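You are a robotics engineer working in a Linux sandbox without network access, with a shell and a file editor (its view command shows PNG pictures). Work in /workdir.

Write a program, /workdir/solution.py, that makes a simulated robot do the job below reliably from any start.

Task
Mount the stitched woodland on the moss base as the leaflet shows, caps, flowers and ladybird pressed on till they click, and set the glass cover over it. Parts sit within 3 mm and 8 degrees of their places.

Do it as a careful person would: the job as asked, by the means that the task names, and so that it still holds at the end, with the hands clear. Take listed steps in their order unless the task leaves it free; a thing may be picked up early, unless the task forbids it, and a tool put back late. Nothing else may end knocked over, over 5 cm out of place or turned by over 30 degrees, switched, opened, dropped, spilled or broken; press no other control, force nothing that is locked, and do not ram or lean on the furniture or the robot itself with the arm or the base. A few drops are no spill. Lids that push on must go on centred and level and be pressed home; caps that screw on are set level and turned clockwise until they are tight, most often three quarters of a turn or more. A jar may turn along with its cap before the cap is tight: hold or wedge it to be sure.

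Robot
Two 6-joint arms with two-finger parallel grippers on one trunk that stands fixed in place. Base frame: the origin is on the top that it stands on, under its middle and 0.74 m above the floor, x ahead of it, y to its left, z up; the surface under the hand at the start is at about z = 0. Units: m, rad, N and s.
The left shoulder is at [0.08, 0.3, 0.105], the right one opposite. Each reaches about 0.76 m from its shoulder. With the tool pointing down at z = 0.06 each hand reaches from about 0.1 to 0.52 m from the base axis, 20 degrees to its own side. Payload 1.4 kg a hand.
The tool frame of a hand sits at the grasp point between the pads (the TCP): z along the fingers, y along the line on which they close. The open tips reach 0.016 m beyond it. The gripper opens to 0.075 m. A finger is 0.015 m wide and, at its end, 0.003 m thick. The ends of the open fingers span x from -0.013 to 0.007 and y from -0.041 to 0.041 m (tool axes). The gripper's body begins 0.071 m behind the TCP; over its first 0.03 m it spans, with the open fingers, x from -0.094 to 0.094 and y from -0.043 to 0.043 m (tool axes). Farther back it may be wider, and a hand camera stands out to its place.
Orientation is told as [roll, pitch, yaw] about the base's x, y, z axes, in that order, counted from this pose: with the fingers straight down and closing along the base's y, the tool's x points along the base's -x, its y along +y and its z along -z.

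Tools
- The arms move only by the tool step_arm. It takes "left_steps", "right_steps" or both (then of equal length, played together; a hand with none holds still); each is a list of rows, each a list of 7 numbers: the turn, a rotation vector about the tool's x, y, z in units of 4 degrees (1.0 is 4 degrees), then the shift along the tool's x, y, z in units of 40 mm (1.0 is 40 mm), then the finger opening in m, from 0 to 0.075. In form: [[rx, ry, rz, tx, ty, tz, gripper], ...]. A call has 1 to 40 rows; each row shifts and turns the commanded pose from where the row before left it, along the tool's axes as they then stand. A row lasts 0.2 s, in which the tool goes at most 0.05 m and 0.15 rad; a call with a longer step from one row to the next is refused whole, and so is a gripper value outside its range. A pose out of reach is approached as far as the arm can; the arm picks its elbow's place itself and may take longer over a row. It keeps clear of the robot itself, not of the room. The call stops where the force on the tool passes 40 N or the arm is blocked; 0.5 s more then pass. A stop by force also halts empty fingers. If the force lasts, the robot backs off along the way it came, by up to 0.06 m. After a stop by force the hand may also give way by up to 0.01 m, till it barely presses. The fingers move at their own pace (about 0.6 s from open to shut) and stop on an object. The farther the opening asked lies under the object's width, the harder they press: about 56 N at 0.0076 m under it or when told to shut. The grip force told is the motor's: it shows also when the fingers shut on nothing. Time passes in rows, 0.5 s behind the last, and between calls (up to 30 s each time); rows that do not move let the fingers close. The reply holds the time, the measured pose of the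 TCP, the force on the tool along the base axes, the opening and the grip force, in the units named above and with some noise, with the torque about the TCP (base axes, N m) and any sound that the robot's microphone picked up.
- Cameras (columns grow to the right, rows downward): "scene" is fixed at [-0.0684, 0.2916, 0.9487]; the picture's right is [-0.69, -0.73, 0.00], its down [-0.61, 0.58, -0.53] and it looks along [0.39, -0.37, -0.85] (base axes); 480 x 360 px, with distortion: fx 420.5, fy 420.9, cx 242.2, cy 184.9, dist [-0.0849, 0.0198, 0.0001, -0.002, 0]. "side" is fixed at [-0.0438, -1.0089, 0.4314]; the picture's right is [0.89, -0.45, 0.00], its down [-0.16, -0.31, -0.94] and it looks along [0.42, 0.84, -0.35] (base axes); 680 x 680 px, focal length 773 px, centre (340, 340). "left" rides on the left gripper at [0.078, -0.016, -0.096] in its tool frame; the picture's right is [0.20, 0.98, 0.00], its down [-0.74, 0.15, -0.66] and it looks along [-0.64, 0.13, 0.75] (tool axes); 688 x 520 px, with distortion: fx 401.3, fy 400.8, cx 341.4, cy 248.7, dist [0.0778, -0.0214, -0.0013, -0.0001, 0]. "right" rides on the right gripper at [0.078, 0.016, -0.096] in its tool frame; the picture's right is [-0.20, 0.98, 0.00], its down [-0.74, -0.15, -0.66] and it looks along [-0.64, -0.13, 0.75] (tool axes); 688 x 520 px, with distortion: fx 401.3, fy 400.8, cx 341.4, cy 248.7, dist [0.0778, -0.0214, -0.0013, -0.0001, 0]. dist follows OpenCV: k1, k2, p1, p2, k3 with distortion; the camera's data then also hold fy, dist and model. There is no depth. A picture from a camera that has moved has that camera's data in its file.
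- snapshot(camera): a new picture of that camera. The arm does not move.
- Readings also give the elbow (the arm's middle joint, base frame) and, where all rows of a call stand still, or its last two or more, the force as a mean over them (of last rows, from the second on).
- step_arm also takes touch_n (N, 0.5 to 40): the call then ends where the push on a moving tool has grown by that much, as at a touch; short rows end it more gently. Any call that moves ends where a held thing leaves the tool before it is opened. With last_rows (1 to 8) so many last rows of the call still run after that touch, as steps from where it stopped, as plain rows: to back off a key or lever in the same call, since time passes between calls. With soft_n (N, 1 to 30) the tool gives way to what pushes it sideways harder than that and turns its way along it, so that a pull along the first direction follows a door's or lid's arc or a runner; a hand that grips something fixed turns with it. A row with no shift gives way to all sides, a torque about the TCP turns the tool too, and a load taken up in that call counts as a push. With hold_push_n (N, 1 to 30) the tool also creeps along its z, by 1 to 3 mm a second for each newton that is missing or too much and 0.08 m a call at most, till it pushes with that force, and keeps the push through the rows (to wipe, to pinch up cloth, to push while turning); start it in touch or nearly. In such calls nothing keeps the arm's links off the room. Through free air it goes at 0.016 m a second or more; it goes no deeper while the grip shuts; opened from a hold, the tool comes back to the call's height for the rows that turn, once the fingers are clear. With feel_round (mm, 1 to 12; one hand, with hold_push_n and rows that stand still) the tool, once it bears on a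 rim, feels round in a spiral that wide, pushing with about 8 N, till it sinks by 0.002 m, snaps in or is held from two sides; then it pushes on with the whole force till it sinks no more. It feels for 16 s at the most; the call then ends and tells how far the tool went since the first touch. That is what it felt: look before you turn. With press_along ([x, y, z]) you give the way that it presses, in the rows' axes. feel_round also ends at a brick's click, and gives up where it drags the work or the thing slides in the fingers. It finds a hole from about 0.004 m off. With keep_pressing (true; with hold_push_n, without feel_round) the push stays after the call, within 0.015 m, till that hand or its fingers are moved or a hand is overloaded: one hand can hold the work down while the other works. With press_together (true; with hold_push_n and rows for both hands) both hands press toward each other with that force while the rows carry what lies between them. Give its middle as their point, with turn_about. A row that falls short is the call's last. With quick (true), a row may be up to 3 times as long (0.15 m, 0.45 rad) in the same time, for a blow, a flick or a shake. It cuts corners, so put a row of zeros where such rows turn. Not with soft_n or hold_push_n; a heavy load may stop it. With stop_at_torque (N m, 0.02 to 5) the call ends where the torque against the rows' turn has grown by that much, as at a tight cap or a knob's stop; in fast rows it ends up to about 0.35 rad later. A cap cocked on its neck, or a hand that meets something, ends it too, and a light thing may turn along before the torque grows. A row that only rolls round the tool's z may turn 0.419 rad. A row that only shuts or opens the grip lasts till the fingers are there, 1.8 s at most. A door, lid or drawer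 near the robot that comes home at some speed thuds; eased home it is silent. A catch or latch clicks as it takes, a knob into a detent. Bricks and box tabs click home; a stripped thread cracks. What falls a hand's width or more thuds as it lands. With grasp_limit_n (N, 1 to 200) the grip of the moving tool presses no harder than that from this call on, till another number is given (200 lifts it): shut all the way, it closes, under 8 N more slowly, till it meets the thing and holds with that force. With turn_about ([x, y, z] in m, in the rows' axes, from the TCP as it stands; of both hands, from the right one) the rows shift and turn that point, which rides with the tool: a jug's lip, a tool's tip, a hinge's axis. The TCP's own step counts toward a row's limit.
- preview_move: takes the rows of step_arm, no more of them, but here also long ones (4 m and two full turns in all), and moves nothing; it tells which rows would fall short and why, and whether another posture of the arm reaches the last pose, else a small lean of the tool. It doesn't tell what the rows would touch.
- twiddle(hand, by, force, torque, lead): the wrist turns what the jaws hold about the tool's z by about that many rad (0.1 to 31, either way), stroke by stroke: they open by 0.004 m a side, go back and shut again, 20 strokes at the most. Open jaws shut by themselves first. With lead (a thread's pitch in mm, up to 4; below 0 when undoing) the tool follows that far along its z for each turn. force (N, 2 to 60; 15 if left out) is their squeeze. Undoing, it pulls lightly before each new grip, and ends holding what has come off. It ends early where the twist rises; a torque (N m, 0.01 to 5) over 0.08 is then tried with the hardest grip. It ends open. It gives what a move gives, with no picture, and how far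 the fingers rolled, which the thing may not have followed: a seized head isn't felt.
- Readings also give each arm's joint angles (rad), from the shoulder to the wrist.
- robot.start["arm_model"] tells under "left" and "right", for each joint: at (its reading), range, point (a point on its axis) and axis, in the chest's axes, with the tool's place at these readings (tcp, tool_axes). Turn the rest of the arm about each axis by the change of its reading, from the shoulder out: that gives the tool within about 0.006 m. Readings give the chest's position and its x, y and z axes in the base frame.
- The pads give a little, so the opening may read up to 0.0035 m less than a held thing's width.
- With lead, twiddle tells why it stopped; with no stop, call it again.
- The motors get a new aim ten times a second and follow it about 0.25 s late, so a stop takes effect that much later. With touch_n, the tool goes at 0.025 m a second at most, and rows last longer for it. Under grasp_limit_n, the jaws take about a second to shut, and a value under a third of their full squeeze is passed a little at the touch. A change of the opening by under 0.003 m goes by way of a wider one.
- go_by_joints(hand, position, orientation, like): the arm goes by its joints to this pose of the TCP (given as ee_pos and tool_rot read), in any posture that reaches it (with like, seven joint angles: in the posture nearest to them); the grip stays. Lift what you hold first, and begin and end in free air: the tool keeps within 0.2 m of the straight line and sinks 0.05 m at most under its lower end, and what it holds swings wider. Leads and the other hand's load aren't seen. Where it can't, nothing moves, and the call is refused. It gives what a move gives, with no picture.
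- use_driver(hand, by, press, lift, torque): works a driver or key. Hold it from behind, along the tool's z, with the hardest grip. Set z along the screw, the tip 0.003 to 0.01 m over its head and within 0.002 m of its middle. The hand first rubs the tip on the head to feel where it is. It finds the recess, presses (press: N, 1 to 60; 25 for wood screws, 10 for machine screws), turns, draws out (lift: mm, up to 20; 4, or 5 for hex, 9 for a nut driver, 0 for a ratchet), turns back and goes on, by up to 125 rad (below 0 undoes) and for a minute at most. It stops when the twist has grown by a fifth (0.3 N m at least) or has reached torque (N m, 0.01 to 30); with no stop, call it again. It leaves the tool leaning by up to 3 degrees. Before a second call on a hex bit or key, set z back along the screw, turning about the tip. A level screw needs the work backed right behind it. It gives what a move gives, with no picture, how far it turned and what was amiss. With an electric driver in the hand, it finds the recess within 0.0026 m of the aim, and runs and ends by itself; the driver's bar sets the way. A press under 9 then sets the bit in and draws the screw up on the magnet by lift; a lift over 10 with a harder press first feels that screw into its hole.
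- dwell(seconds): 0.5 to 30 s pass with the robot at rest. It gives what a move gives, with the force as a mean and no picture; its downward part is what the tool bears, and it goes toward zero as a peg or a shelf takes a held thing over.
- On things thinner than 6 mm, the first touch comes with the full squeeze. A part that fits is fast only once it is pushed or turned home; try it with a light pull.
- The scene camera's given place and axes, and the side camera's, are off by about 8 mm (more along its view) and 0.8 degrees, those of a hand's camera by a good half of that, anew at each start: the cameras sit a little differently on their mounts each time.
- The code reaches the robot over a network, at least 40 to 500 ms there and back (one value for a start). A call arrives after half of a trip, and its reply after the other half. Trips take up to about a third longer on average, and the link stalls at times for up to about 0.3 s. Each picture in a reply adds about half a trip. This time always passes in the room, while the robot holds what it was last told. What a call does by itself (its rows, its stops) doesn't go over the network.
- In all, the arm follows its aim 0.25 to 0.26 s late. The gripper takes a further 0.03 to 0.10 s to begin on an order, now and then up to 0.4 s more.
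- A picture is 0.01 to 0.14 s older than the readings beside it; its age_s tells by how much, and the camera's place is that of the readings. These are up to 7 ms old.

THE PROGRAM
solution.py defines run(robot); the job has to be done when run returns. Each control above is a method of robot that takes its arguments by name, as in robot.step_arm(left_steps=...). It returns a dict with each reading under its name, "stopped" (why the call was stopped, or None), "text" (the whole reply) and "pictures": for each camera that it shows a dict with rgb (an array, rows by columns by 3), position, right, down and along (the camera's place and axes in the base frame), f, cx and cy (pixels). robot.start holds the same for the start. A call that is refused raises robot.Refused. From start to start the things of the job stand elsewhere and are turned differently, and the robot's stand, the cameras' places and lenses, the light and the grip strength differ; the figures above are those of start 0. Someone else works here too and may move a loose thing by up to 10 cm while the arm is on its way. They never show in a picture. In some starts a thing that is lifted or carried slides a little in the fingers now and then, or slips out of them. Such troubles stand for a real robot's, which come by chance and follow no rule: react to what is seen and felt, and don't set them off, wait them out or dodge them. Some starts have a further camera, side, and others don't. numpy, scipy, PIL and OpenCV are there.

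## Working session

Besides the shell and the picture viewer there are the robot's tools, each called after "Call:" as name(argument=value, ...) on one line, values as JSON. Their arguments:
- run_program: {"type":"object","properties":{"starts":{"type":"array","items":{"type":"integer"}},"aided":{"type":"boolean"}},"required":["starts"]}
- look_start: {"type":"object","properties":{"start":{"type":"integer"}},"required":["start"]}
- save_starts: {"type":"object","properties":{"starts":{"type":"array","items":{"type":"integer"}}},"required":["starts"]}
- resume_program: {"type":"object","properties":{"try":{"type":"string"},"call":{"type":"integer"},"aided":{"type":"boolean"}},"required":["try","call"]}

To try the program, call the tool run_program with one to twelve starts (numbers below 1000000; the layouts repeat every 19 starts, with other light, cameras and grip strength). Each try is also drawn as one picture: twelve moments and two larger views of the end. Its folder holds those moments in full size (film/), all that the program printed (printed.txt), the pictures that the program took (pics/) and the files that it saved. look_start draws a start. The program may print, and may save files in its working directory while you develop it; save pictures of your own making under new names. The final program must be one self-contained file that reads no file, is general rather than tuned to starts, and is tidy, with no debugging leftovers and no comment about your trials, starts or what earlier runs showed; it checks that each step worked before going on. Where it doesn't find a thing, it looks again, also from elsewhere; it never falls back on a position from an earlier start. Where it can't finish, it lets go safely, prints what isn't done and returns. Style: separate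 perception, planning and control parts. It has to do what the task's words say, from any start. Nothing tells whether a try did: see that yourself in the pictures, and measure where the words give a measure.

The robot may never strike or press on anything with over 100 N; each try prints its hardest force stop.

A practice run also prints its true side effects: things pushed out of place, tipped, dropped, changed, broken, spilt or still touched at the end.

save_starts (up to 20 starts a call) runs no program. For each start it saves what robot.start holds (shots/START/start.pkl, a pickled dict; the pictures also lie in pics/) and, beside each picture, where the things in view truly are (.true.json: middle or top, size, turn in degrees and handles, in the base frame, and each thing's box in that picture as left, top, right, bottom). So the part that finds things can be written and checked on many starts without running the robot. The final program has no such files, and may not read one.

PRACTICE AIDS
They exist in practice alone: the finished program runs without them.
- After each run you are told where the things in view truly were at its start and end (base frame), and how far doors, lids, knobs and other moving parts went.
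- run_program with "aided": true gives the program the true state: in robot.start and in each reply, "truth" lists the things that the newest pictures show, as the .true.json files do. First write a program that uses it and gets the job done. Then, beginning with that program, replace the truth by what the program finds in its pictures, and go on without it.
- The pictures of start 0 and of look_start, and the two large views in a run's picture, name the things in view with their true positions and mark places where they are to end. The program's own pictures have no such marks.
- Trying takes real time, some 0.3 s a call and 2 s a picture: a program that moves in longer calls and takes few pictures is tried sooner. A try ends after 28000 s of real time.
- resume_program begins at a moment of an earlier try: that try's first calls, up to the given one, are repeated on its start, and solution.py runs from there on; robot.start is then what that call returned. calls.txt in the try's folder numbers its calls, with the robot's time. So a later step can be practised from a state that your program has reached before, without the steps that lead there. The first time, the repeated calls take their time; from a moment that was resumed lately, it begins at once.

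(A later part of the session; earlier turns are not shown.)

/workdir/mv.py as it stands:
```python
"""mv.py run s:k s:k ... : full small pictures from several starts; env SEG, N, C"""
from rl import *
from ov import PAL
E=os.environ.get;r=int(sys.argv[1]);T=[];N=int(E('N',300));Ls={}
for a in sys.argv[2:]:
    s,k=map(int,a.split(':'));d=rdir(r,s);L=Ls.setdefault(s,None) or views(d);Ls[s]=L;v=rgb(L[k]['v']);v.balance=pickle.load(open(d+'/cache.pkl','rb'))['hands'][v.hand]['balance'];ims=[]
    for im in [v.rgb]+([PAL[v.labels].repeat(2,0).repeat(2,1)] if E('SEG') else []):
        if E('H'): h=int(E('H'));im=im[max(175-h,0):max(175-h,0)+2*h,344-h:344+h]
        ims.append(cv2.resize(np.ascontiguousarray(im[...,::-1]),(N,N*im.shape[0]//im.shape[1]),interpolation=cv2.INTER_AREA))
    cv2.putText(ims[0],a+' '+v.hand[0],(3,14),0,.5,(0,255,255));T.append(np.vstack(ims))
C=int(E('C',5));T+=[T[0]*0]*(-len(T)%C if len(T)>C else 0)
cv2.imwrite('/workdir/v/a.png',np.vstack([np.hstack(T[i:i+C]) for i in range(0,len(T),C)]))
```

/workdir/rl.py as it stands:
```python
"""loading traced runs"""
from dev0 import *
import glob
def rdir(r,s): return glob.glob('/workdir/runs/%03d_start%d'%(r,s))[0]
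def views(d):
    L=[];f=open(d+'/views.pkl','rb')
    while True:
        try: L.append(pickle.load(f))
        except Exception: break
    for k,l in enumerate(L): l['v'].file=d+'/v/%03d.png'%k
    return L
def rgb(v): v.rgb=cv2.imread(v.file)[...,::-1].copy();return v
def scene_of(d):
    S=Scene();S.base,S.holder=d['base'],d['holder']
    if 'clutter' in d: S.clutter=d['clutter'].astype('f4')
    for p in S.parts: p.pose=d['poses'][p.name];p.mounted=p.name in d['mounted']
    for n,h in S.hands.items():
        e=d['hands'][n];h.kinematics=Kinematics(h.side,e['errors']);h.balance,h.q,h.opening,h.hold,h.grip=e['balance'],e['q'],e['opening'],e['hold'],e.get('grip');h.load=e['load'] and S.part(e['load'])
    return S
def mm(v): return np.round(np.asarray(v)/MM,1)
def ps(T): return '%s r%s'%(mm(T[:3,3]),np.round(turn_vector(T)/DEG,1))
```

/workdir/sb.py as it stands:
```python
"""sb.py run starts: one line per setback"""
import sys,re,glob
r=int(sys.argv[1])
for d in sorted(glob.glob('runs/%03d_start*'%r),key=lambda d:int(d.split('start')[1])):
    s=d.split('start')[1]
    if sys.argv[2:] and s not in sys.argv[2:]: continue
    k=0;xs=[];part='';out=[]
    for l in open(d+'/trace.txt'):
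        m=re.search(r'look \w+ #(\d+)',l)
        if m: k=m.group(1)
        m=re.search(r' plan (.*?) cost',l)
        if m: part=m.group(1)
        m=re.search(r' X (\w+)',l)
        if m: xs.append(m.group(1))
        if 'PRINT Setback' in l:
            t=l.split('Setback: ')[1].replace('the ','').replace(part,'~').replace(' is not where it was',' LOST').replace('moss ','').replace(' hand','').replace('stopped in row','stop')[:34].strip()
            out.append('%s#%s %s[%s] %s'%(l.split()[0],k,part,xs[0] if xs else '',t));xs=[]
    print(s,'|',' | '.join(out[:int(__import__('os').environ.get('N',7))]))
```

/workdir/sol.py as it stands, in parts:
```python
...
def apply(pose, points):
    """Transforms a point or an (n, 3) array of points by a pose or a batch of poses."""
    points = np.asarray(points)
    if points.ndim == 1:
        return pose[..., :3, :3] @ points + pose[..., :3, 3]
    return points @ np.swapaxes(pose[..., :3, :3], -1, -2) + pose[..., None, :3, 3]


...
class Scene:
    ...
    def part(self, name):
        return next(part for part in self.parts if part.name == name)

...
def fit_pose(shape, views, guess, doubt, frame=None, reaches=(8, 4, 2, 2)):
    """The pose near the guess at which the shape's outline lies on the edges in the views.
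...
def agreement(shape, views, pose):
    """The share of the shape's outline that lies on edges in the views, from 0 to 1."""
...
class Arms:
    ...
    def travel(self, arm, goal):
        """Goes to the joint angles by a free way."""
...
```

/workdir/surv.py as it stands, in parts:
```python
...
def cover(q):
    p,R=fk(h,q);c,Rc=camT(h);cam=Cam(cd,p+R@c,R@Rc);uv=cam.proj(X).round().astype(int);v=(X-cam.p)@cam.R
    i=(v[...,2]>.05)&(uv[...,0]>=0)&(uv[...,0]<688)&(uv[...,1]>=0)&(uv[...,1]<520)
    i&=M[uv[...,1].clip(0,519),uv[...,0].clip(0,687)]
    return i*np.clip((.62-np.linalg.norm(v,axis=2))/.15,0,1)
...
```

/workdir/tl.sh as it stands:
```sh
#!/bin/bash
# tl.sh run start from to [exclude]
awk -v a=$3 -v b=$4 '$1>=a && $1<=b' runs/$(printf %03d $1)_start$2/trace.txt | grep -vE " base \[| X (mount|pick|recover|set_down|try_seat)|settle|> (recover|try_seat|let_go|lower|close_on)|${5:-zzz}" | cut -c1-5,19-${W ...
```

Call:
run_program(starts=[0,2,4,6,8,9,10,11,13,14,15,18], aided=true)

```text
start 0: the program ran to its end; ended at 1953 s after 931 calls; force stops 1, the hardest at 40 N; side effects: none; picture: runs/018_start0/film.png
truly, at the start (base frame, m): moss base middle [0.316, -0.13, 0.017], turned -90.0 degrees; stitched snail middle [0.514, 0.139, 0.018], turned -112.0 degrees; stitched acorn middle [0.113, -0.031, 0.021], turned 73.0 degrees; stitched acorn middle [0.478, -0.073, 0.021], turned 152.0 degrees; tall fern middle [0.578, 0.173, 0.005], turned -175.0 degrees; short fern middle [0.492, 0.222, 0.005], turned 6.0 degrees; short toadstool stalk middle [0.565, 0.217, 0.023], turned 133.0 degrees; medium toadstool stalk middle [0.525, 0.321, 0.033], turned 141.0 degrees; tall toadstool stalk middle [0.421, 0.19, 0.05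], turned -90.0 degrees; short flower stem middle [0.088, 0.065, 0.027], turned -18.0 degrees; tall flower stem middle [0.421, 0.12, 0.046], turned -90.0 degrees; glass cover middle [0.243, -0.502, 0.091], turned 56.0 degrees; toadstool cap middle [0.459, -0.292, 0.009], turned 30.0 degrees; toadstool cap middle [0.321, -0.287, 0.01], turned -137.0 degrees; toadstool cap middle [0.223, -0.298, 0.014], turned -45.0 degrees; flower head middle [0.464, -0.025, 0.009], turned 169.0 degrees
truly, at the end (base frame, m): moss base middle [0.417, 0.009, 0.017], turned -42.0 degrees; stitched snail middle [0.371, -0.031, 0.041], turned -42.0 degrees; stitched acorn middle [0.414, -0.061, 0.043], turned 173.0 degrees; stitched acorn middle [0.387, 0.007, 0.043], turned 149.0 degrees; tall fern middle [0.42, 0.075, 0.073], turned 138.0 degrees; short fern middle [0.482, 0.01, 0.064], turned -42.0 degrees; short toadstool stalk middle [0.419, -0.02, 0.045], turned 126.0 degrees; medium toadstool stalk middle [0.387, 0.047, 0.055], turned 127.0 degrees; tall toadstool stalk middle [0.441, 0.03, 0.066], turned -164.0 degrees; short flower stem middle [0.349, 0.013, 0.049], turned -170.0 degrees; tall flower stem middle [0.461, -0.035, 0.062], turned 23.0 degrees; glass cover middle [0.243, -0.502, 0.091], turned 56.0 degrees; toadstool cap middle [0.419, -0.02, 0.069], turned -76.0 degrees; toadstool cap middle [0.387, 0.047, 0.09], turned -74.0 degrees; toadstool cap middle [0.441, 0.03, 0.116], turned 26.0 degrees; flower head middle [0.509, 0.104, 0.009], turned -10.0 degrees
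Setback: the inner acorn did not go home.
Setback: the inner acorn is not where it was.
Setback: stopped in row 1 (left hand): the force on the tool passed its limit at 40 N (the readings are from a
Setback: the snail is not where it was.
Setback: the tall stem did not go home.
Not done: white flower, cover.
cpu 189 views 253 rss 370

start 2: the program ran to its end; ended at 1502 s after 642 calls; force stops 0; side effects: none; picture: runs/018_start2/film.png
truly, at the start (base frame, m): moss base middle [0.316, -0.03, 0.017], turned -90.0 degrees; stitched snail middle [0.133, 0.406, 0.018], turned -48.0 degrees; stitched acorn middle [0.472, 0.096, 0.021], turned -49.0 degrees; stitched acorn middle [0.526, 0.278, 0.021], turned 65.0 degrees; tall fern middle [0.581, 0.201, 0.005], turned -52.0 degrees; short fern middle [0.456, -0.073, 0.005], turned 51.0 degrees; short toadstool stalk middle [0.585, 0.292, 0.023], turned -87.0 degrees; medium toadstool stalk middle [0.132, 0.06, 0.033], turned 98.0 degrees; tall toadstool stalk middle [0.421, 0.29, 0.05], turned -90.0 degrees; short flower stem middle [0.324, 0.101, 0.027], turned -58.0 degrees; tall flower stem middle [0.421, 0.22, 0.046], turned -90.0 degrees; glass cover middle [0.248, -0.399, 0.091], turned 81.0 degrees; toadstool cap middle [0.448, -0.256, 0.009], turned 90.0 degrees; toadstool cap middle [0.305, -0.241, 0.01], turned 118.0 degrees; toadstool cap middle [0.159, -0.19, 0.014], turned 24.0 degrees; flower head middle [0.178, 0.308, 0.009], turned 29.0 degrees
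truly, at the end (base frame, m): moss base middle [0.316, -0.03, 0.017], turned -90.0 degrees; stitched snail middle [0.256, -0.022, 0.041], turned -90.0 degrees; stitched acorn middle [0.295, -0.009, 0.043], turned 137.0 degrees; stitched acorn middle [0.262, -0.074, 0.043], turned 5.0 degrees; tall fern middle [0.368, 0.012, 0.073], turned 90.0 degrees; short fern middle [0.481, -0.153, 0.005], turned 148.0 degrees; short toadstool stalk middle [0.296, -0.05, 0.045], turned -153.0 degrees; medium toadstool stalk middle [0.324, 0.018, 0.055], turned 121.0 degrees; tall toadstool stalk middle [0.348, -0.033, 0.066], turned -136.0 degrees; short flower stem middle [0.274, 0.024, 0.049], turned 95.0 degrees; tall flower stem middle [0.313, -0.092, 0.062], turned -128.0 degrees; glass cover middle [0.248, -0.399, 0.091], turned 81.0 degrees; toadstool cap middle [0.448, -0.256, 0.009], turned 90.0 degrees; toadstool cap middle [0.324, 0.018, 0.09], turned 144.0 degrees; toadstool cap middle [0.348, -0.033, 0.116], turned -172.0 degrees; flower head middle [0.274, 0.024, 0.077], turned 26.0 degrees
Setback: the tall fern does not sit in its place.
Setback: the tall fern has not been found.
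Setback: the tall fern has not been found.
Setback: the left hand did not get hold of the short fern.
Setback: out of the left hand's reach.
Not done: short fern, yellow cap, cover.
cpu 213 views 206 rss 345

start 4: the program ran to its end; ended at 1170 s after 482 calls; force stops 0; side effects: none; picture: runs/018_start4/film.png
truly, at the start (base frame, m): moss base middle [0.3, -0.02, 0.017], turned -82.0 degrees; stitched snail middle [0.155, 0.395, 0.018], turned 149.0 degrees; stitched acorn middle [0.168, 0.171, 0.021], turned -113.0 degrees; stitched acorn middle [0.251, 0.29, 0.027], turned -90.0 degrees; tall fern middle [0.129, 0.088, 0.005], turned 174.0 degrees; short fern middle [0.504, 0.312, 0.005], turned 86.0 degrees; short toadstool stalk middle [0.257, 0.441, 0.023], turned -68.0 degrees; medium toadstool stalk middle [0.508, 0.394, 0.033], turned -56.0 degrees; tall toadstool stalk middle [0.421, 0.29, 0.05], turned -90.0 degrees; short flower stem middle [0.162, 0.224, 0.027], turned -6.0 degrees; tall flower stem middle [0.421, 0.22, 0.046], turned -90.0 degrees; glass cover middle [0.336, -0.442, 0.091], turned 87.0 degrees; toadstool cap middle [0.468, -0.178, 0.009], turned -78.0 degrees; toadstool cap middle [0.298, -0.202, 0.01], turned -162.0 degrees; toadstool cap middle [0.09, -0.112, 0.014], turned 112.0 degrees; flower head middle [0.106, 0.043, 0.01], turned -8.0 degrees
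truly, at the end (base frame, m): moss base middle [0.3, -0.019, 0.017], turned -82.0 degrees; stitched snail middle [0.24, -0.019, 0.041], turned -83.0 degrees; stitched acorn middle [0.277, -0.001, 0.043], turned -177.0 degrees; stitched acorn middle [0.253, -0.07, 0.043], turned -14.0 degrees; tall fern middle [0.346, 0.029, 0.073], turned -84.0 degrees; short fern middle [0.35, -0.061, 0.064], turned 98.0 degrees; short toadstool stalk middle [0.283, -0.042, 0.045], turned -34.0 degrees; medium toadstool stalk middle [0.302, 0.029, 0.055], turned -117.0 degrees; tall toadstool stalk middle [0.333, -0.018, 0.066], turned -127.0 degrees; short flower stem middle [0.251, 0.029, 0.049], turned -171.0 degrees; tall flower stem middle [0.306, -0.081, 0.062], turned -141.0 degrees; glass cover middle [0.336, -0.442, 0.091], turned 87.0 degrees; toadstool cap middle [0.283, -0.042, 0.069], turned 165.0 degrees; toadstool cap middle [0.302, 0.029, 0.09], turned 101.0 degrees; toadstool cap middle [0.333, -0.018, 0.116], turned 157.0 degrees; flower head middle [0.252, 0.029, 0.077], turned 75.0 degrees
Setback: the cover is not where it was.
Setback: the cover is not where it was.
Setback: the cover is not where it was.
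Setback: the cover is not where it was.
Setback: the cover is not where it was.
Not done: cover.
cpu 66 views 142 rss 192

start 6: the program ran to its end; ended at 1545 s after 595 calls; force stops 0; side effects: none; picture: runs/018_start6/film.png
truly, at the start (base frame, m): moss base middle [0.316, -0.13, 0.017], turned -90.0 degrees; stitched snail middle [0.191, 0.027, 0.007], turned -93.0 degrees; stitched acorn middle [0.272, 0.005, 0.021], turned 35.0 degrees; stitched acorn middle [0.52, 0.315, 0.021], turned 171.0 degrees; tall fern middle [0.403, 0.372, 0.005], turned 147.0 degrees; short fern middle [0.292, 0.349, 0.005], turned 97.0 degrees; short toadstool stalk middle [0.12, -0.055, 0.023], turned 130.0 degrees; medium toadstool stalk middle [0.14, 0.137, 0.033], turned 28.0 degrees; tall toadstool stalk middle [0.421, 0.19, 0.05], turned -90.0 degrees; short flower stem middle [0.365, 0.004, 0.027], turned 130.0 degrees; tall flower stem middle [0.421, 0.12, 0.046], turned -90.0 degrees; glass cover middle [0.182, -0.515, 0.091], turned -3.0 degrees; toadstool cap middle [0.459, -0.161, 0.009], turned -4.0 degrees; toadstool cap middle [0.339, -0.378, 0.01], turned -78.0 degrees; toadstool cap middle [0.151, -0.321, 0.014], turned 106.0 degrees; flower head middle [0.48, 0.206, 0.009], turned 115.0 degrees
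truly, at the end (base frame, m): moss base middle [0.316, -0.13, 0.017], turned -90.0 degrees; stitched snail middle [0.256, -0.122, 0.041], turned -90.0 degrees; stitched acorn middle [0.295, -0.109, 0.043], turned 83.0 degrees; stitched acorn middle [0.262, -0.174, 0.043], turned 100.0 degrees; tall fern middle [0.368, -0.088, 0.073], turned 91.0 degrees; short fern middle [0.36, -0.178, 0.064], turned 90.0 degrees; medium toadstool stalk middle [0.324, -0.082, 0.055], turned -159.0 degrees; tall toadstool stalk middle [0.348, -0.133, 0.066], turned -131.0 degrees; short flower stem middle [0.274, -0.076, 0.049], turned 108.0 degrees; tall flower stem middle [0.313, -0.192, 0.062], turned -113.0 degrees; glass cover middle [0.182, -0.515, 0.091], turned -3.0 degrees; toadstool cap middle [0.296, -0.15, 0.069], turned 47.0 degrees; toadstool cap middle [0.324, -0.082, 0.09], turned -13.0 degrees; toadstool cap middle [0.151, -0.321, 0.014], turned 106.0 degrees; flower head middle [0.274, -0.076, 0.077], turned 71.0 degrees; flower head middle [0.313, -0.192, 0.103], turned -87.0 degrees
Setback: the left hand came down on something by the snail.
Setback: the left hand came down on something by the snail.
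Setback: the left hand came down on something by the snail.
Setback: the short fern has slipped in the right hand.
Setback: the cover is not where it was.
Not done: red cap, ladybird, cover.
cpu 90 views 175 rss 192

start 8: the program ran to its end; ended at 1494 s after 621 calls; force stops 0; side effects: none; picture: runs/018_start8/film.png
truly, at the start (base frame, m): moss base middle [0.339, -0.061, 0.017], turned -89.0 degrees; stitched snail middle [0.397, 0.44, 0.018], turned -139.0 degrees; stitched acorn middle [0.162, 0.385, 0.021], turned 140.0 degrees; stitched acorn middle [0.579, 0.248, 0.021], turned 16.0 degrees; tall fern middle [0.243, 0.106, 0.005], turned 93.0 degrees; short fern middle [0.464, 0.17, 0.005], turned 14.0 degrees; short toadstool stalk middle [0.505, 0.288, 0.023], turned -146.0 degrees; medium toadstool stalk middle [0.457, 0.436, 0.033], turned 24.0 degrees; tall toadstool stalk middle [0.411, 0.295, 0.05], turned -89.0 degrees; short flower stem middle [0.175, 0.006, 0.027], turned 164.0 degrees; tall flower stem middle [0.412, 0.225, 0.046], turned -89.0 degrees; glass cover middle [0.256, -0.43, 0.091], turned -95.0 degrees; toadstool cap middle [0.445, -0.362, 0.009], turned -42.0 degrees; toadstool cap middle [0.43, -0.219, 0.01], turned -77.0 degrees; toadstool cap middle [0.235, -0.244, 0.014], turned -111.0 degrees; flower head middle [0.477, 0.238, 0.009], turned -84.0 degrees
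truly, at the end (base frame, m): moss base middle [0.338, -0.061, 0.017], turned -89.0 degrees; stitched snail middle [0.278, -0.054, 0.041], turned -90.0 degrees; stitched acorn middle [0.317, -0.04, 0.043], turned 8.0 degrees; stitched acorn middle [0.285, -0.106, 0.043], turned -20.0 degrees; tall fern middle [0.39, -0.019, 0.073], turned -90.0 degrees; short fern middle [0.383, -0.109, 0.064], turned -88.0 degrees; short toadstool stalk middle [0.319, -0.082, 0.045], turned -165.0 degrees; medium toadstool stalk middle [0.346, -0.013, 0.055], turned -53.0 degrees; tall toadstool stalk middle [0.371, -0.064, 0.066], turned -140.0 degrees; tall flower stem middle [0.336, -0.123, 0.062], turned 14.0 degrees; glass cover middle [0.347, -0.344, 0.091], turned -62.0 degrees; toadstool cap middle [0.319, -0.082, 0.069], turned 11.0 degrees; toadstool cap middle [0.346, -0.013, 0.09], turned 178.0 degrees; toadstool cap middle [0.371, -0.064, 0.116], turned -84.0 degrees; flower head middle [0.296, -0.008, 0.077], turned 30.0 degrees; flower head middle [0.336, -0.123, 0.103], turned -102.0 degrees
Setback: the short fern has slipped in the right hand.
Setback: the blue flower is not where it was.
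Setback: the cover is not where it was.
Setback: the cover is not where it was.
Setback: the cover is not where it was.
Not done: cover.
cpu 94 views 166 rss 195

start 9: the program ran to its end; ended at 1410 s after 661 calls; force stops 0; side effects: none; picture: runs/018_start9/film.png
truly, at the start (base frame, m): moss base middle [0.292, -0.145, 0.017], turned -96.0 degrees; stitched snail middle [0.425, 0.323, 0.018], turned -157.0 degrees; stitched acorn middle [0.482, 0.153, 0.021], turned 179.0 degrees; stitched acorn middle [0.195, 0.325, 0.021], turned 131.0 degrees; tall fern middle [0.141, 0.245, 0.005], turned -82.0 degrees; short fern middle [0.33, 0.324, 0.005], turned -106.0 degrees; short toadstool stalk middle [0.557, 0.113, 0.023], turned -77.0 degrees; medium toadstool stalk middle [0.141, 0.303, 0.033], turned -2.0 degrees; tall toadstool stalk middle [0.409, 0.189, 0.05], turned -87.0 degrees; short flower stem middle [0.138, -0.167, 0.027], turned 74.0 degrees; tall flower stem middle [0.413, 0.119, 0.046], turned -87.0 degrees; glass cover middle [0.226, -0.484, 0.091], turned 81.0 degrees; toadstool cap middle [0.463, -0.375, 0.009], turned -156.0 degrees; toadstool cap middle [0.379, -0.339, 0.01], turned -87.0 degrees; toadstool cap middle [0.25, -0.313, 0.014], turned -62.0 degrees; flower head middle [0.469, 0.035, 0.009], turned 80.0 degrees
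truly, at the end (base frame, m): moss base middle [0.291, -0.144, 0.017], turned -96.0 degrees; stitched snail middle [0.233, -0.129, 0.041], turned -96.0 degrees; stitched acorn middle [0.233, -0.181, 0.043], turned 170.0 degrees; stitched acorn middle [0.273, -0.121, 0.043], turned -108.0 degrees; tall fern middle [0.348, -0.108, 0.073], turned 83.0 degrees; short fern middle [0.33, -0.196, 0.064], turned -96.0 degrees; short toadstool stalk middle [0.269, -0.161, 0.045], turned -164.0 degrees; medium toadstool stalk middle [0.305, -0.097, 0.055], turned 20.0 degrees; tall toadstool stalk middle [0.323, -0.15, 0.066], turned -138.0 degrees; short flower stem middle [0.255, -0.085, 0.049], turned 151.0 degrees; tall flower stem middle [0.282, -0.205, 0.062], turned -136.0 degrees; glass cover middle [0.226, -0.484, 0.091], turned 81.0 degrees; toadstool cap middle [0.269, -0.161, 0.069], turned 91.0 degrees; toadstool cap middle [0.305, -0.097, 0.09], turned -36.0 degrees; toadstool cap middle [0.323, -0.15, 0.116], turned -158.0 degrees; flower head middle [0.255, -0.085, 0.077], turned 24.0 degrees
Setback: the right hand did not get hold of the tall fern.
Setback: the right hand did not get hold of the tall fern.
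Setback: the right hand did not get hold of the tall fern.
Setback: the short fern has slipped in the right hand.
Setback: the tall fern is not where it was.
Not done: cover.
cpu 95 views 178 rss 198

start 10: the program ran to its end; ended at 1303 s after 624 calls; force stops 0; side effects: none; picture: runs/018_start10/film.png
truly, at the start (base frame, m): moss base middle [0.33, -0.129, 0.017], turned -87.0 degrees; stitched snail middle [0.154, 0.302, 0.018], turned 179.0 degrees; stitched acorn middle [0.06, 0.086, 0.021], turned -13.0 degrees; stitched acorn middle [0.112, 0.097, 0.021], turned 168.0 degrees; tall fern middle [0.508, 0.25, 0.005], turned 29.0 degrees; short fern middle [0.559, 0.132, 0.005], turned 21.0 degrees; short toadstool stalk middle [0.153, 0.117, 0.023], turned 151.0 degrees; medium toadstool stalk middle [0.316, 0.326, 0.033], turned 94.0 degrees; tall toadstool stalk middle [0.421, 0.19, 0.05], turned -90.0 degrees; short flower stem middle [0.129, 0.256, 0.027], turned 49.0 degrees; tall flower stem middle [0.421, 0.12, 0.046], turned -90.0 degrees; glass cover middle [0.44, -0.483, 0.091], turned 0.0 degrees; toadstool cap middle [0.175, -0.393, 0.009], turned -63.0 degrees; toadstool cap middle [0.156, -0.217, 0.01], turned 99.0 degrees; toadstool cap middle [0.255, -0.323, 0.014], turned 111.0 degrees; flower head middle [0.147, -0.066, 0.009], turned 15.0 degrees
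truly, at the end (base frame, m): moss base middle [0.329, -0.129, 0.017], turned -87.0 degrees; stitched snail middle [0.269, -0.124, 0.041], turned -87.0 degrees; stitched acorn middle [0.307, -0.109, 0.043], turned 121.0 degrees; stitched acorn middle [0.278, -0.176, 0.043], turned -68.0 degrees; tall fern middle [0.379, -0.085, 0.073], turned 93.0 degrees; short fern middle [0.376, -0.175, 0.064], turned -87.0 degrees; short toadstool stalk middle [0.311, -0.15, 0.045], turned 114.0 degrees; medium toadstool stalk middle [0.335, -0.081, 0.055], turned 52.0 degrees; tall toadstool stalk middle [0.362, -0.131, 0.066], turned -134.0 degrees; short flower stem middle [0.285, -0.077, 0.049], turned -108.0 degrees; tall flower stem middle [0.329, -0.192, 0.062], turned -124.0 degrees; glass cover middle [0.485, -0.505, 0.091], turned -3.0 degrees; toadstool cap middle [0.311, -0.15, 0.069], turned 21.0 degrees; toadstool cap middle [0.335, -0.081, 0.09], turned -87.0 degrees; toadstool cap middle [0.362, -0.131, 0.116], turned 150.0 degrees; flower head middle [0.285, -0.077, 0.077], turned -158.0 degrees
Setback: the snail did not go home.
Setback: the snail is not where it was.
Setback: the cover is not where it was.
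Setback: the cover is not where it was.
Setback: the cover is not where it was.
Not done: cover.
cpu 82 views 178 rss 192

start 11: the program ran to its end; ended at 835 s after 430 calls; force stops 0; side effects: none; picture: runs/018_start11/film.png
truly, at the start (base frame, m): moss base middle [0.281, 0.363, 0.017], turned 15.0 degrees; stitched snail middle [0.079, 0.751, 0.018], turned 56.0 degrees; stitched acorn middle [0.448, 0.33, 0.021], turned -85.0 degrees; stitched acorn middle [0.058, 0.495, 0.021], turned -127.0 degrees; tall fern middle [0.611, 0.74, 0.005], turned -33.0 degrees; short fern middle [0.457, 0.399, 0.005], turned 121.0 degrees; short toadstool stalk middle [0.482, 0.536, 0.023], turned -175.0 degrees; medium toadstool stalk middle [0.512, 0.604, 0.033], turned 52.0 degrees; tall toadstool stalk middle [0.421, 0.69, 0.05], turned -90.0 degrees; short flower stem middle [0.162, 0.631, 0.027], turned 140.0 degrees; tall flower stem middle [0.421, 0.62, 0.046], turned -90.0 degrees; glass cover middle [0.443, -0.023, 0.091], turned -164.0 degrees; toadstool cap middle [0.278, -0.027, 0.009], turned 99.0 degrees; toadstool cap middle [0.161, 0.184, 0.01], turned -16.0 degrees; toadstool cap middle [0.468, 0.268, 0.014], turned -13.0 degrees; flower head middle [0.354, 0.618, 0.027], turned 48.0 degrees
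truly, at the end (base frame, m): moss base middle [0.281, 0.363, 0.017], turned 14.0 degrees; stitched snail middle [0.289, 0.303, 0.041], turned 14.0 degrees; stitched acorn middle [0.266, 0.337, 0.043], turned 140.0 degrees; stitched acorn middle [0.337, 0.321, 0.043], turned 35.0 degrees; tall fern middle [0.614, 0.741, 0.005], turned -31.0 degrees; short fern middle [0.317, 0.418, 0.064], turned -166.0 degrees; short toadstool stalk middle [0.306, 0.348, 0.045], turned 162.0 degrees; medium toadstool stalk middle [0.233, 0.359, 0.055], turned -17.0 degrees; tall toadstool stalk middle [0.276, 0.395, 0.066], turned -110.0 degrees; short flower stem middle [0.239, 0.309, 0.049], turned 119.0 degrees; tall flower stem middle [0.342, 0.375, 0.062], turned -109.0 degrees; glass cover middle [0.443, -0.023, 0.091], turned -164.0 degrees; toadstool cap middle [0.306, 0.348, 0.069], turned 150.0 degrees; toadstool cap middle [0.233, 0.359, 0.09], turned -156.0 degrees; toadstool cap middle [0.276, 0.395, 0.116], turned -4.0 degrees; flower head middle [0.239, 0.309, 0.077], turned 135.0 degrees
Setback: the left hand did not get hold of the tall fern.
Setback: no hand can bring the tall fern to its place.
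Setback: no hand can bring the tall fern to its place.
Setback: no hand can bring the tall fern to its place.
Setback: no hand can bring the tall fern to its place.
Not done: tall fern, cover.
cpu 68 views 106 rss 192

start 13: the program ran to its end; ended at 1250 s after 539 calls; force stops 0; side effects: none; picture: runs/018_start13/film.png
truly, at the start (base frame, m): moss base middle [0.316, 0.27, 0.017], turned -90.0 degrees; stitched snail middle [0.214, 0.731, 0.018], turned 132.0 degrees; stitched acorn middle [0.061, 0.502, 0.021], turned -11.0 degrees; stitched acorn middle [0.473, 0.385, 0.021], turned 5.0 degrees; tall fern middle [0.161, 0.453, 0.005], turned -164.0 degrees; short fern middle [0.505, 0.639, 0.005], turned 59.0 degrees; short toadstool stalk middle [0.479, 0.44, 0.023], turned -126.0 degrees; medium toadstool stalk middle [0.449, 0.34, 0.033], turned 149.0 degrees; tall toadstool stalk middle [0.421, 0.59, 0.05], turned -90.0 degrees; short flower stem middle [0.022, 0.52, 0.027], turned -42.0 degrees; tall flower stem middle [0.421, 0.52, 0.046], turned -90.0 degrees; glass cover middle [0.202, -0.089, 0.091], turned 147.0 degrees; toadstool cap middle [0.502, -0.037, 0.009], turned -74.0 degrees; toadstool cap middle [0.407, 0.081, 0.01], turned -84.0 degrees; toadstool cap middle [0.116, 0.109, 0.014], turned -105.0 degrees; flower head middle [0.239, 0.64, 0.027], turned -52.0 degrees
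truly, at the end (base frame, m): moss base middle [0.316, 0.27, 0.017], turned -90.0 degrees; stitched snail middle [0.256, 0.278, 0.041], turned -90.0 degrees; stitched acorn middle [0.295, 0.291, 0.043], turned -78.0 degrees; stitched acorn middle [0.262, 0.226, 0.043], turned -163.0 degrees; tall fern middle [0.368, 0.312, 0.073], turned -90.0 degrees; short fern middle [0.36, 0.222, 0.064], turned 92.0 degrees; short toadstool stalk middle [0.296, 0.25, 0.045], turned 147.0 degrees; medium toadstool stalk middle [0.324, 0.318, 0.055], turned 174.0 degrees; tall toadstool stalk middle [0.348, 0.267, 0.066], turned -150.0 degrees; short flower stem middle [0.274, 0.324, 0.049], turned -25.0 degrees; tall flower stem middle [0.313, 0.208, 0.062], turned -148.0 degrees; glass cover middle [0.315, 0.272, 0.109], turned -133.0 degrees; toadstool cap middle [0.296, 0.25, 0.069], turned -153.0 degrees; toadstool cap middle [0.324, 0.318, 0.09], turned 160.0 degrees; toadstool cap middle [0.348, 0.267, 0.116], turned 104.0 degrees; flower head middle [0.274, 0.324, 0.077], turned 104.0 degrees
Setback: the short fern does not sit in its place.
Setback: the tall stem does not sit in its place.
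Setback: the cover is not where it was.
Setback: the cover is not where it was.
Setback: the cover is not where it was.
The woodland is mounted and covered.
cpu 78 views 153 rss 192

start 14: the program ran to its end; ended at 1156 s after 572 calls; force stops 0; side effects: none; picture: runs/018_start14/film.png
truly, at the start (base frame, m): moss base middle [0.355, -0.038, 0.017], turned -80.0 degrees; stitched snail middle [0.387, 0.431, 0.018], turned 37.0 degrees; stitched acorn middle [0.194, 0.021, 0.021], turned -124.0 degrees; stitched acorn middle [0.14, 0.054, 0.021], turned 24.0 degrees; tall fern middle [0.083, 0.156, 0.005], turned -61.0 degrees; short fern middle [0.601, 0.345, 0.005], turned 111.0 degrees; short toadstool stalk middle [0.173, 0.304, 0.023], turned 118.0 degrees; medium toadstool stalk middle [0.504, 0.284, 0.033], turned -84.0 degrees; tall toadstool stalk middle [0.421, 0.29, 0.05], turned -90.0 degrees; short flower stem middle [0.486, 0.14, 0.027], turned 139.0 degrees; tall flower stem middle [0.421, 0.22, 0.046], turned -90.0 degrees; glass cover middle [0.422, -0.39, 0.091], turned 28.0 degrees; toadstool cap middle [0.175, -0.095, 0.009], turned 28.0 degrees; toadstool cap middle [0.218, -0.337, 0.01], turned 22.0 degrees; toadstool cap middle [0.239, -0.22, 0.014], turned 82.0 degrees; flower head middle [0.209, 0.393, 0.011], turned -178.0 degrees
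truly, at the end (base frame, m): moss base middle [0.354, -0.039, 0.017], turned -81.0 degrees; stitched snail middle [0.294, -0.041, 0.041], turned -81.0 degrees; stitched acorn middle [0.308, -0.091, 0.043], turned 24.0 degrees; stitched acorn middle [0.33, -0.022, 0.043], turned -13.0 degrees; tall fern middle [0.399, 0.011, 0.073], turned 100.0 degrees; short fern middle [0.405, -0.079, 0.064], turned -81.0 degrees; short toadstool stalk middle [0.338, -0.062, 0.045], turned 123.0 degrees; medium toadstool stalk middle [0.355, 0.01, 0.055], turned -149.0 degrees; tall toadstool stalk middle [0.387, -0.037, 0.066], turned -134.0 degrees; short flower stem middle [0.304, 0.008, 0.049], turned 134.0 degrees; tall flower stem middle [0.361, -0.101, 0.062], turned -139.0 degrees; glass cover middle [0.356, -0.039, 0.109], turned 82.0 degrees; toadstool cap middle [0.338, -0.062, 0.069], turned -156.0 degrees; toadstool cap middle [0.355, 0.01, 0.09], turned -78.0 degrees; toadstool cap middle [0.387, -0.037, 0.116], turned -119.0 degrees; flower head middle [0.304, 0.008, 0.077], turned -144.0 degrees
Setback: the white flower did not go home.
Setback: the white flower had to be left to topple.
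Setback: the cover is not where it was.
Setback: the cover is not where it was.
Setback: the cover is not where it was.
The woodland is mounted and covered.
cpu 74 views 154 rss 193

start 15: the program ran to its end; ended at 2280 s after 787 calls; force stops 0; side effects: none; picture: runs/018_start15/film.png
truly, at the start (base frame, m): moss base middle [0.304, 0.152, 0.017], turned -89.0 degrees; stitched snail middle [0.113, 0.544, 0.018], turned -108.0 degrees; stitched acorn middle [0.136, 0.129, 0.021], turned -20.0 degrees; stitched acorn middle [0.176, 0.456, 0.021], turned 132.0 degrees; tall fern middle [0.507, 0.532, 0.005], turned -166.0 degrees; short fern middle [0.587, 0.588, 0.005], turned 15.0 degrees; short toadstool stalk middle [0.161, 0.214, 0.023], turned 60.0 degrees; medium toadstool stalk middle [0.54, 0.452, 0.033], turned -45.0 degrees; tall toadstool stalk middle [0.421, 0.49, 0.05], turned -90.0 degrees; short flower stem middle [0.158, 0.31, 0.027], turned -90.0 degrees; tall flower stem middle [0.421, 0.42, 0.046], turned -90.0 degrees; glass cover middle [0.405, -0.208, 0.091], turned -5.0 degrees; toadstool cap middle [0.051, 0.077, 0.009], turned 114.0 degrees; toadstool cap middle [0.105, -0.11, 0.01], turned -79.0 degrees; toadstool cap middle [0.235, -0.031, 0.014], turned -124.0 degrees; flower head middle [0.413, 0.583, 0.027], turned 156.0 degrees
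truly, at the end (base frame, m): moss base middle [0.304, 0.152, 0.017], turned -89.0 degrees; stitched snail middle [0.244, 0.159, 0.041], turned -90.0 degrees; stitched acorn middle [0.282, 0.172, 0.043], turned -80.0 degrees; stitched acorn middle [0.25, 0.107, 0.043], turned -95.0 degrees; tall fern middle [0.355, 0.195, 0.073], turned -90.0 degrees; short fern middle [0.349, 0.105, 0.064], turned 92.0 degrees; short toadstool stalk middle [0.284, 0.132, 0.045], turned -85.0 degrees; medium toadstool stalk middle [0.311, 0.2, 0.055], turned -68.0 degrees; tall toadstool stalk middle [0.336, 0.149, 0.066], turned -149.0 degrees; short flower stem middle [0.261, 0.205, 0.049], turned 93.0 degrees; tall flower stem middle [0.302, 0.09, 0.062], turned -8.0 degrees; glass cover middle [0.405, -0.208, 0.091], turned -5.0 degrees; toadstool cap middle [-0.024, 0.129, 0.009], turned 113.0 degrees; toadstool cap middle [0.311, 0.2, 0.09], turned 134.0 degrees; toadstool cap middle [0.336, 0.149, 0.116], turned 128.0 degrees; flower head middle [0.261, 0.205, 0.077], turned 93.0 degrees
Setback: the left hand did not get hold of the yellow cap.
Setback: the yellow cap has not been found.
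Setback: the yellow cap has not been found.
Setback: the yellow cap has not been found.
Setback: the yellow cap has not been found.
Not done: yellow cap, cover.
cpu 125 views 276 rss 207

start 18: the program ran to its end; ended at 1903 s after 835 calls; force stops 0; side effects: none; picture: runs/018_start18/film.png
truly, at the start (base frame, m): moss base middle [0.316, 0.266, 0.017], turned -82.0 degrees; stitched snail middle [0.313, 0.736, 0.018], turned 155.0 degrees; stitched acorn middle [0.154, 0.353, 0.021], turned 37.0 degrees; tall fern middle [0.082, 0.566, 0.005], turned -36.0 degrees; short fern middle [0.51, 0.608, 0.005], turned 137.0 degrees; short toadstool stalk middle [0.479, 0.241, 0.023], turned 34.0 degrees; medium toadstool stalk middle [0.08, 0.463, 0.033], turned -166.0 degrees; tall toadstool stalk middle [0.421, 0.59, 0.05], turned -90.0 degrees; short flower stem middle [0.162, 0.477, 0.027], turned -109.0 degrees; tall flower stem middle [0.421, 0.52, 0.046], turned -90.0 degrees; glass cover middle [0.357, -0.124, 0.091], turned 166.0 degrees; toadstool cap middle [0.065, 0.157, 0.009], turned -147.0 degrees; toadstool cap middle [0.086, 0.066, 0.01], turned -130.0 degrees; toadstool cap middle [0.228, 0.083, 0.014], turned -158.0 degrees; flower head middle [0.088, 0.626, 0.009], turned -117.0 degrees; flower head middle [0.414, 0.651, 0.027], turned 121.0 degrees
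truly, at the end (base frame, m): moss base middle [0.317, 0.266, 0.017], turned -82.0 degrees; stitched snail middle [0.256, 0.266, 0.041], turned -81.0 degrees; stitched acorn middle [0.293, 0.284, 0.043], turned 70.0 degrees; stitched acorn middle [0.269, 0.215, 0.043], turned 19.0 degrees; tall fern middle [0.362, 0.316, 0.073], turned 98.0 degrees; short fern middle [0.36, 0.269, 0.049], turned -79.0 degrees; short toadstool stalk middle [0.3, 0.243, 0.045], turned -118.0 degrees; medium toadstool stalk middle [0.318, 0.315, 0.055], turned 110.0 degrees; tall toadstool stalk middle [0.349, 0.268, 0.066], turned -132.0 degrees; short flower stem middle [0.267, 0.314, 0.049], turned 134.0 degrees; tall flower stem middle [0.323, 0.205, 0.062], turned -162.0 degrees; glass cover middle [0.357, -0.124, 0.091], turned 166.0 degrees; toadstool cap middle [0.3, 0.243, 0.069], turned 9.0 degrees; toadstool cap middle [0.318, 0.315, 0.09], turned 7.0 degrees; toadstool cap middle [0.349, 0.268, 0.116], turned -134.0 degrees; flower head middle [0.267, 0.314, 0.077], turned 146.0 degrees
Setback: the left hand did not get hold of the tall fern.
Setback: the moss base is not where it was.
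Setback: the short fern does not sit in its place.
Setback: the short fern has not been found.
Setback: the short fern has not been found.
Not done: short fern, cover.
cpu 157 views 289 rss 204
```

```bash
cd /workdir; sed -i "s/            out.append('%s#%s/            if 'not been found' in t or 'cover LOST' in t or (part=='cover' and '~ LOST' in t) or (out and out[-1].endswith(t) and 'can bring' in t): xs=[];continue\n            out.append('%s#%s/" sb.py; N=14 python3 sb.py 18; grep -h -B1 "confirm cover" runs/018_start{4,8,13}/trace.txt | grep -v "^--" | cut -c19-70 | paste - - | sed 's/  */ /g' | awk 'NR%3==0' | head -12
```

```text
0 | 102#20 inner acorn[mount] ~ did not go home. | 109#21 inner acorn[lower] ~ LOST. | 194#44 snail[close_on] stop 1 (left): force on tool passe | 198#45 snail[pick] ~ LOST. | 541#137 tall stem[mount] ~ did not go home. | 553#140 tall stem[pick] ~ LOST. | 596#153 tall stem[try_seat] base LOST. | 611#156 tall stem[lower] ~ LOST. | 677#174 white flower[clear_way] no can bring ~ to its place. | 704#181 blue flower[pick] ~ LOST. | 742#192 red cap[try_seat] base LOST. | 756#197 red cap[try_seat] base LOST. | 771#203 red cap[seek_base] base is not in sight. | 786#209 red cap[seek_base] base is not in sight.
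2 | 237#60 tall fern[check_seated] ~ does not sit in its place. | 352#109 short fern[close_on] left did not get hold of ~. | 384#121 short fern[slide] out of left's reach. | 384#121 short fern[clear_way] no can bring ~ to its place. | 431#134 tall fern[pick] ~ LOST. | 501#168 short fern[clear_way] no can bring ~ to its place. | 503#169 tall fern[pick] ~ LOST. | 519#177 short fern[clear_way] no can bring ~ to its place.
4 | 
6 | 60#12 snail[pick] left came down on something by ~. | 71#16 snail[pick] left came down on something by ~. | 83#20 snail[pick] left came down on something by ~. | 283#71 short fern[try_seat] ~ has slipped in right.
8 | 224#52 short fern[try_seat] ~ has slipped in right. | 423#102 blue flower[set_down] ~ LOST. | 576#150 cover[set_cover] no free way for right. | 579#150 cover[set_cover] no free way for right.
9 | 183#43 tall fern[close_on] right did not get hold of ~. | 200#45 tall fern[close_on] right did not get hold of ~. | 217#47 tall fern[close_on] right did not get hold of ~. | 285#64 short fern[set_down] ~ has slipped in right. | 363#85 tall fern[set_down] ~ LOST.
10 | 131#30 snail[mount] ~ did not go home. | 139#31 snail[lower] ~ LOST.
11 | 153#36 tall fern[close_on] left did not get hold of ~. | 165#42 tall fern[clear_way] no can bring ~ to its place.
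13 | 227#59 short fern[check_seated] ~ does not sit in its place. | 277#74 tall stem[check_seated] ~ does not sit in its place.
14 | 350#84 white flower[mount] ~ did not go home. | 358#85 white flower[set_down] ~ had to be left to topple.
15 | 318#82 yellow cap[close_on] left did not get hold of ~.
18 | 199#49 tall fern[close_on] left did not get hold of ~. | 328#88 short fern[try_seat] base LOST. | 333#89 short fern[check_seated] ~ does not sit in its place.
 look right #105	 confirm cover 0.73 [-0.6 -1.8 0. ] r[-0.1 0.1 -0
 look right #111	 confirm cover 0.00 [-0. -0. 0.] r[0. 0. 0.]
 look right #120	 confirm cover 0.74 [ 0.3 0.6 -0.3] r[0.3 0.4 0.3]
 look right #126	 confirm cover 0.00 [ 0. 0. -0.] r[0. 0. 0.]
 look right #133	 confirm cover 0.78 [-0.4 2.6 -0.1] r[ 0.2 -0. -2
 look right #138	 confirm cover 0.00 [-0. 0. -0.] r[0. 0. 0.]
 look right #118	 confirm cover 0.81 [-0.6 0.6 0.3] r[ 0.2 -0.3 -0
 look right #134	 confirm cover 0.61 [0.3 2. 0.2] r[0.1 0. 0.8]
 look right #140	 confirm cover 0.00 [-0. 0. -0.] r[0. 0. 0.]
 look right #149	 confirm cover 0.77 [-2.7 -0.7 0.4] r[ 0.1 -0.2 -1
 look right #152	 confirm cover 0.76 [ 2. -1.8 0.1] r[-0.3 0. -0
 look right #158	 confirm cover 0.00 [ 0. -0. 0.] r[0. 0. 0.]
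```

```bash
cd /workdir && cat > tmp/a.py <<'EOF'
import sys;sys.path.insert(0,'/workdir')
from rl import *
for s in (4,6,8,9,10,13,14):
    L=views(rdir(18,s));print(s,end=': ');ks=re.findall(r"> pick \('\w+', 'cover'.*?travel.*?confirm cover.*?look \w+ #(\d+)",open(rdir(18,s)+'/trace.txt').read(),re.S)
    for k in ks[:3]:
        l=L[int(k)];v=rgb(l['v']);S=scene_of(l['state']);c=S.part('cover');sh=c.shape.without_foot
        p=fit_pose(sh,[v],c.pose,NEARLY_KNOWN);print(k,'%.2f'%agreement(sh,[v],p),mm(apply(p-c.pose,.168*Z)),end='; ')
    print()
EOF
timeout 200 python3 tmp/a.py; W=120 ./tl.sh 18 0 1 109 "look|relax" | head -40; python3 mv.py 18 0:0 0:1 0:2 0:3 0:5 0:20 0:21 0:44 0:45
```

```text
4: 101 0.63 [6.5 4.8 0.8]; 106 0.27 [-2.4 -3.4 -1.3]; 111 0.22 [-1.2 -2.6  0.3]; 
6: 116 0.24 [ 3.5 -6.2  0. ]; 121 0.49 [ 2.3 -0.5 -0.9]; 126 0.38 [ 0.7 -3.  -0.7]; 
8: 130 0.63 [ 3.2 -5.9 -1. ]; 135 0.35 [-3.9 -1.  -0.4]; 140 0.63 [ 7.  -5.6 -2.3]; 
9: 135 0.12 [ 1.5 -0.1  0.1]; 139 0.63 [-1.  -0.9 -1.6]; 144 0.64 [-0.2 -8.8 -1.9]; 
10: 135 0.61 [ 3.5  1.7 -1.8]; 140 0.64 [-1.1 -3.2 -1.9]; 145 0.54 [ 4.  -9.3 -0.4]; 
13: 113 0.07 [ 4.   5.3 -0.6]; 117 0.50 [ 7.1 -1.9 -1.1]; 122 0.07 [-0.9  0.7 -0.1]; 
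14: 120 0.63 [ 4.2 -1.3 -1.5]; 125 0.67 [ 3.6  2.2 -0.5]; 130 0.50 [ 2.8 -0.  -0. ]; 
 3 travel left [0.8 -0.3 1.35 1.3 0. 0. ] miss [0.2 1. 0.1]
 6 travel right [-0.8 -0.3 1.35 1.3 -0. -0. ] miss [0.8 0.6 -0.5]
 6 missing []
 6 plan inner acorn cost 1.7 right 19/20/10 pick 
 6 > pick ('right', 'inner acorn', '[476.6 -72.2 0.7] r[-0.1 -0.6 0.9]')
 8 travel right [0.66 0.74 1.05 1.31 -0.15 -1.66] miss [0.1 -1.4 0.8]
 9 confirm inner acorn 0.65 [0.8 -1.3 -0.6] r[0.2 0.2 0.4]
 10 glide miss [0.4 0.7 0.1] F[-0.5 -0.2 0.9] w37.1 
 10 move_in dz 0.0
 11 = F[-0.5 0.3 1.3] w17.7
 12 glide miss [0. 1. -0.2] F[-1. 0.3 -1.8] w17.7 
 13 measure_load 0.55/0.55 hold [1. 0.3 0.2] r[0.1 -4.5 0. ] T [-37.3 183.3 4. ] tilt 2
 13 plan inner acorn cost 0.8 right 19/19/15 
 13 > mount ('right', 'inner acorn')
 14 travel right [0.96 0.07 2. 1.06 -0.22 -1.59] miss [0.7 -0.7 0.2]
 15 watch_base off [0.2 0.5 25.9] 
 15 measure_load 0.70/0.70 hold [0.8 0. 0.3] r[-0.5 -8.8 -0.2] off [-0.8 -0.9 25.9] T [-0.1 -0.4 22. ]
 16 glide miss [-0.5 -0.6 -0.5] F[1.1 -0.6 0.9] w17.7 off [-0.1 -0.1 15.5]
 17 watch_base off [-0.1 -0. 15.7] T [-0.1 -0.4 11. ] tilt 8
 17 measure_load 0.79/0.79 hold [0.8 0. 0.3] r[-1.1 -8.3 -0.3] off [0.2 -0. 15.7] T [-0.1 -0.4 11. ]
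 23 dip 12.7 F[-4.6 -1.2 8.9] w17.7 off [0.1 0.5 14.6]
 24 press 13 F[1. 0.6 11.4] w17.7 off [-0.2 -3.3 8.1] 
 25 watch_base off [-1.2 -1.6 9.8] T [-2. -2.5 5. ] tilt 10
 25 learn_from_touch [2.1 0.2 -1.6] r[-1.1 -8.3 -0.3]
 27 dip -6.0 F[3.3 2.9 -4.4] w17.7 off [-1.6 0.6 13.6]
 27 = False
 28 watch_base off [-0.8 -1.2 11.7] T [-2. -2.5 5. ] tilt 9
 28 measure_load 0.74/0.74 hold [1.9 0.3 -1.6] r[-1.1 -9.6 -0.3] off [-1. -1.7 11.6] T [-2. -2.5 5
 35 dip 12.6 F[-3.7 -1.4 5.6] w17.7 off [-0.1 -1.4 11.3]
 36 press 13 F[-0.8 1.1 14.6] w17.7 off [0.2 -3. 8.9] 
 37 watch_base off [-0.9 -1.7 11.2] T [-2. -2.5 5. ] tilt 10
 37 learn_from_touch [2.4 0.4 -2.3] r[-1.1 -9.6 -0.3]
 39 dip -6.0 F[2. 1.3 -2.7] w17.7 off [-1.4 -1.1 14. ]
 39 = False
 40 watch_base off [-0.8 -1.5 11.9] T [-3. -1.5 5. ] tilt 10
 40 measure_load 0.72/0.72 hold [2.2 0.4 -2.2] r[-0.8 -10.6 -0.3] off [-1.1 -1.9 11.8] T [-3. -1.5
 47 dip 10.6 F[-4.3 -1.8 5.6] w17.7 off [0.1 -1.1 12.4]
 48 press 13 F[0.2 0. 15.1] w17.7 off [-0. -3. 10.] 
 49 watch_base off [-1.1 -2. 12.1] T [-3. -2.5 5. ] tilt 11
 49 learn_from_touch [2.1 0.3 -2.2] r[-0.8 -10.6 -0.3]
```

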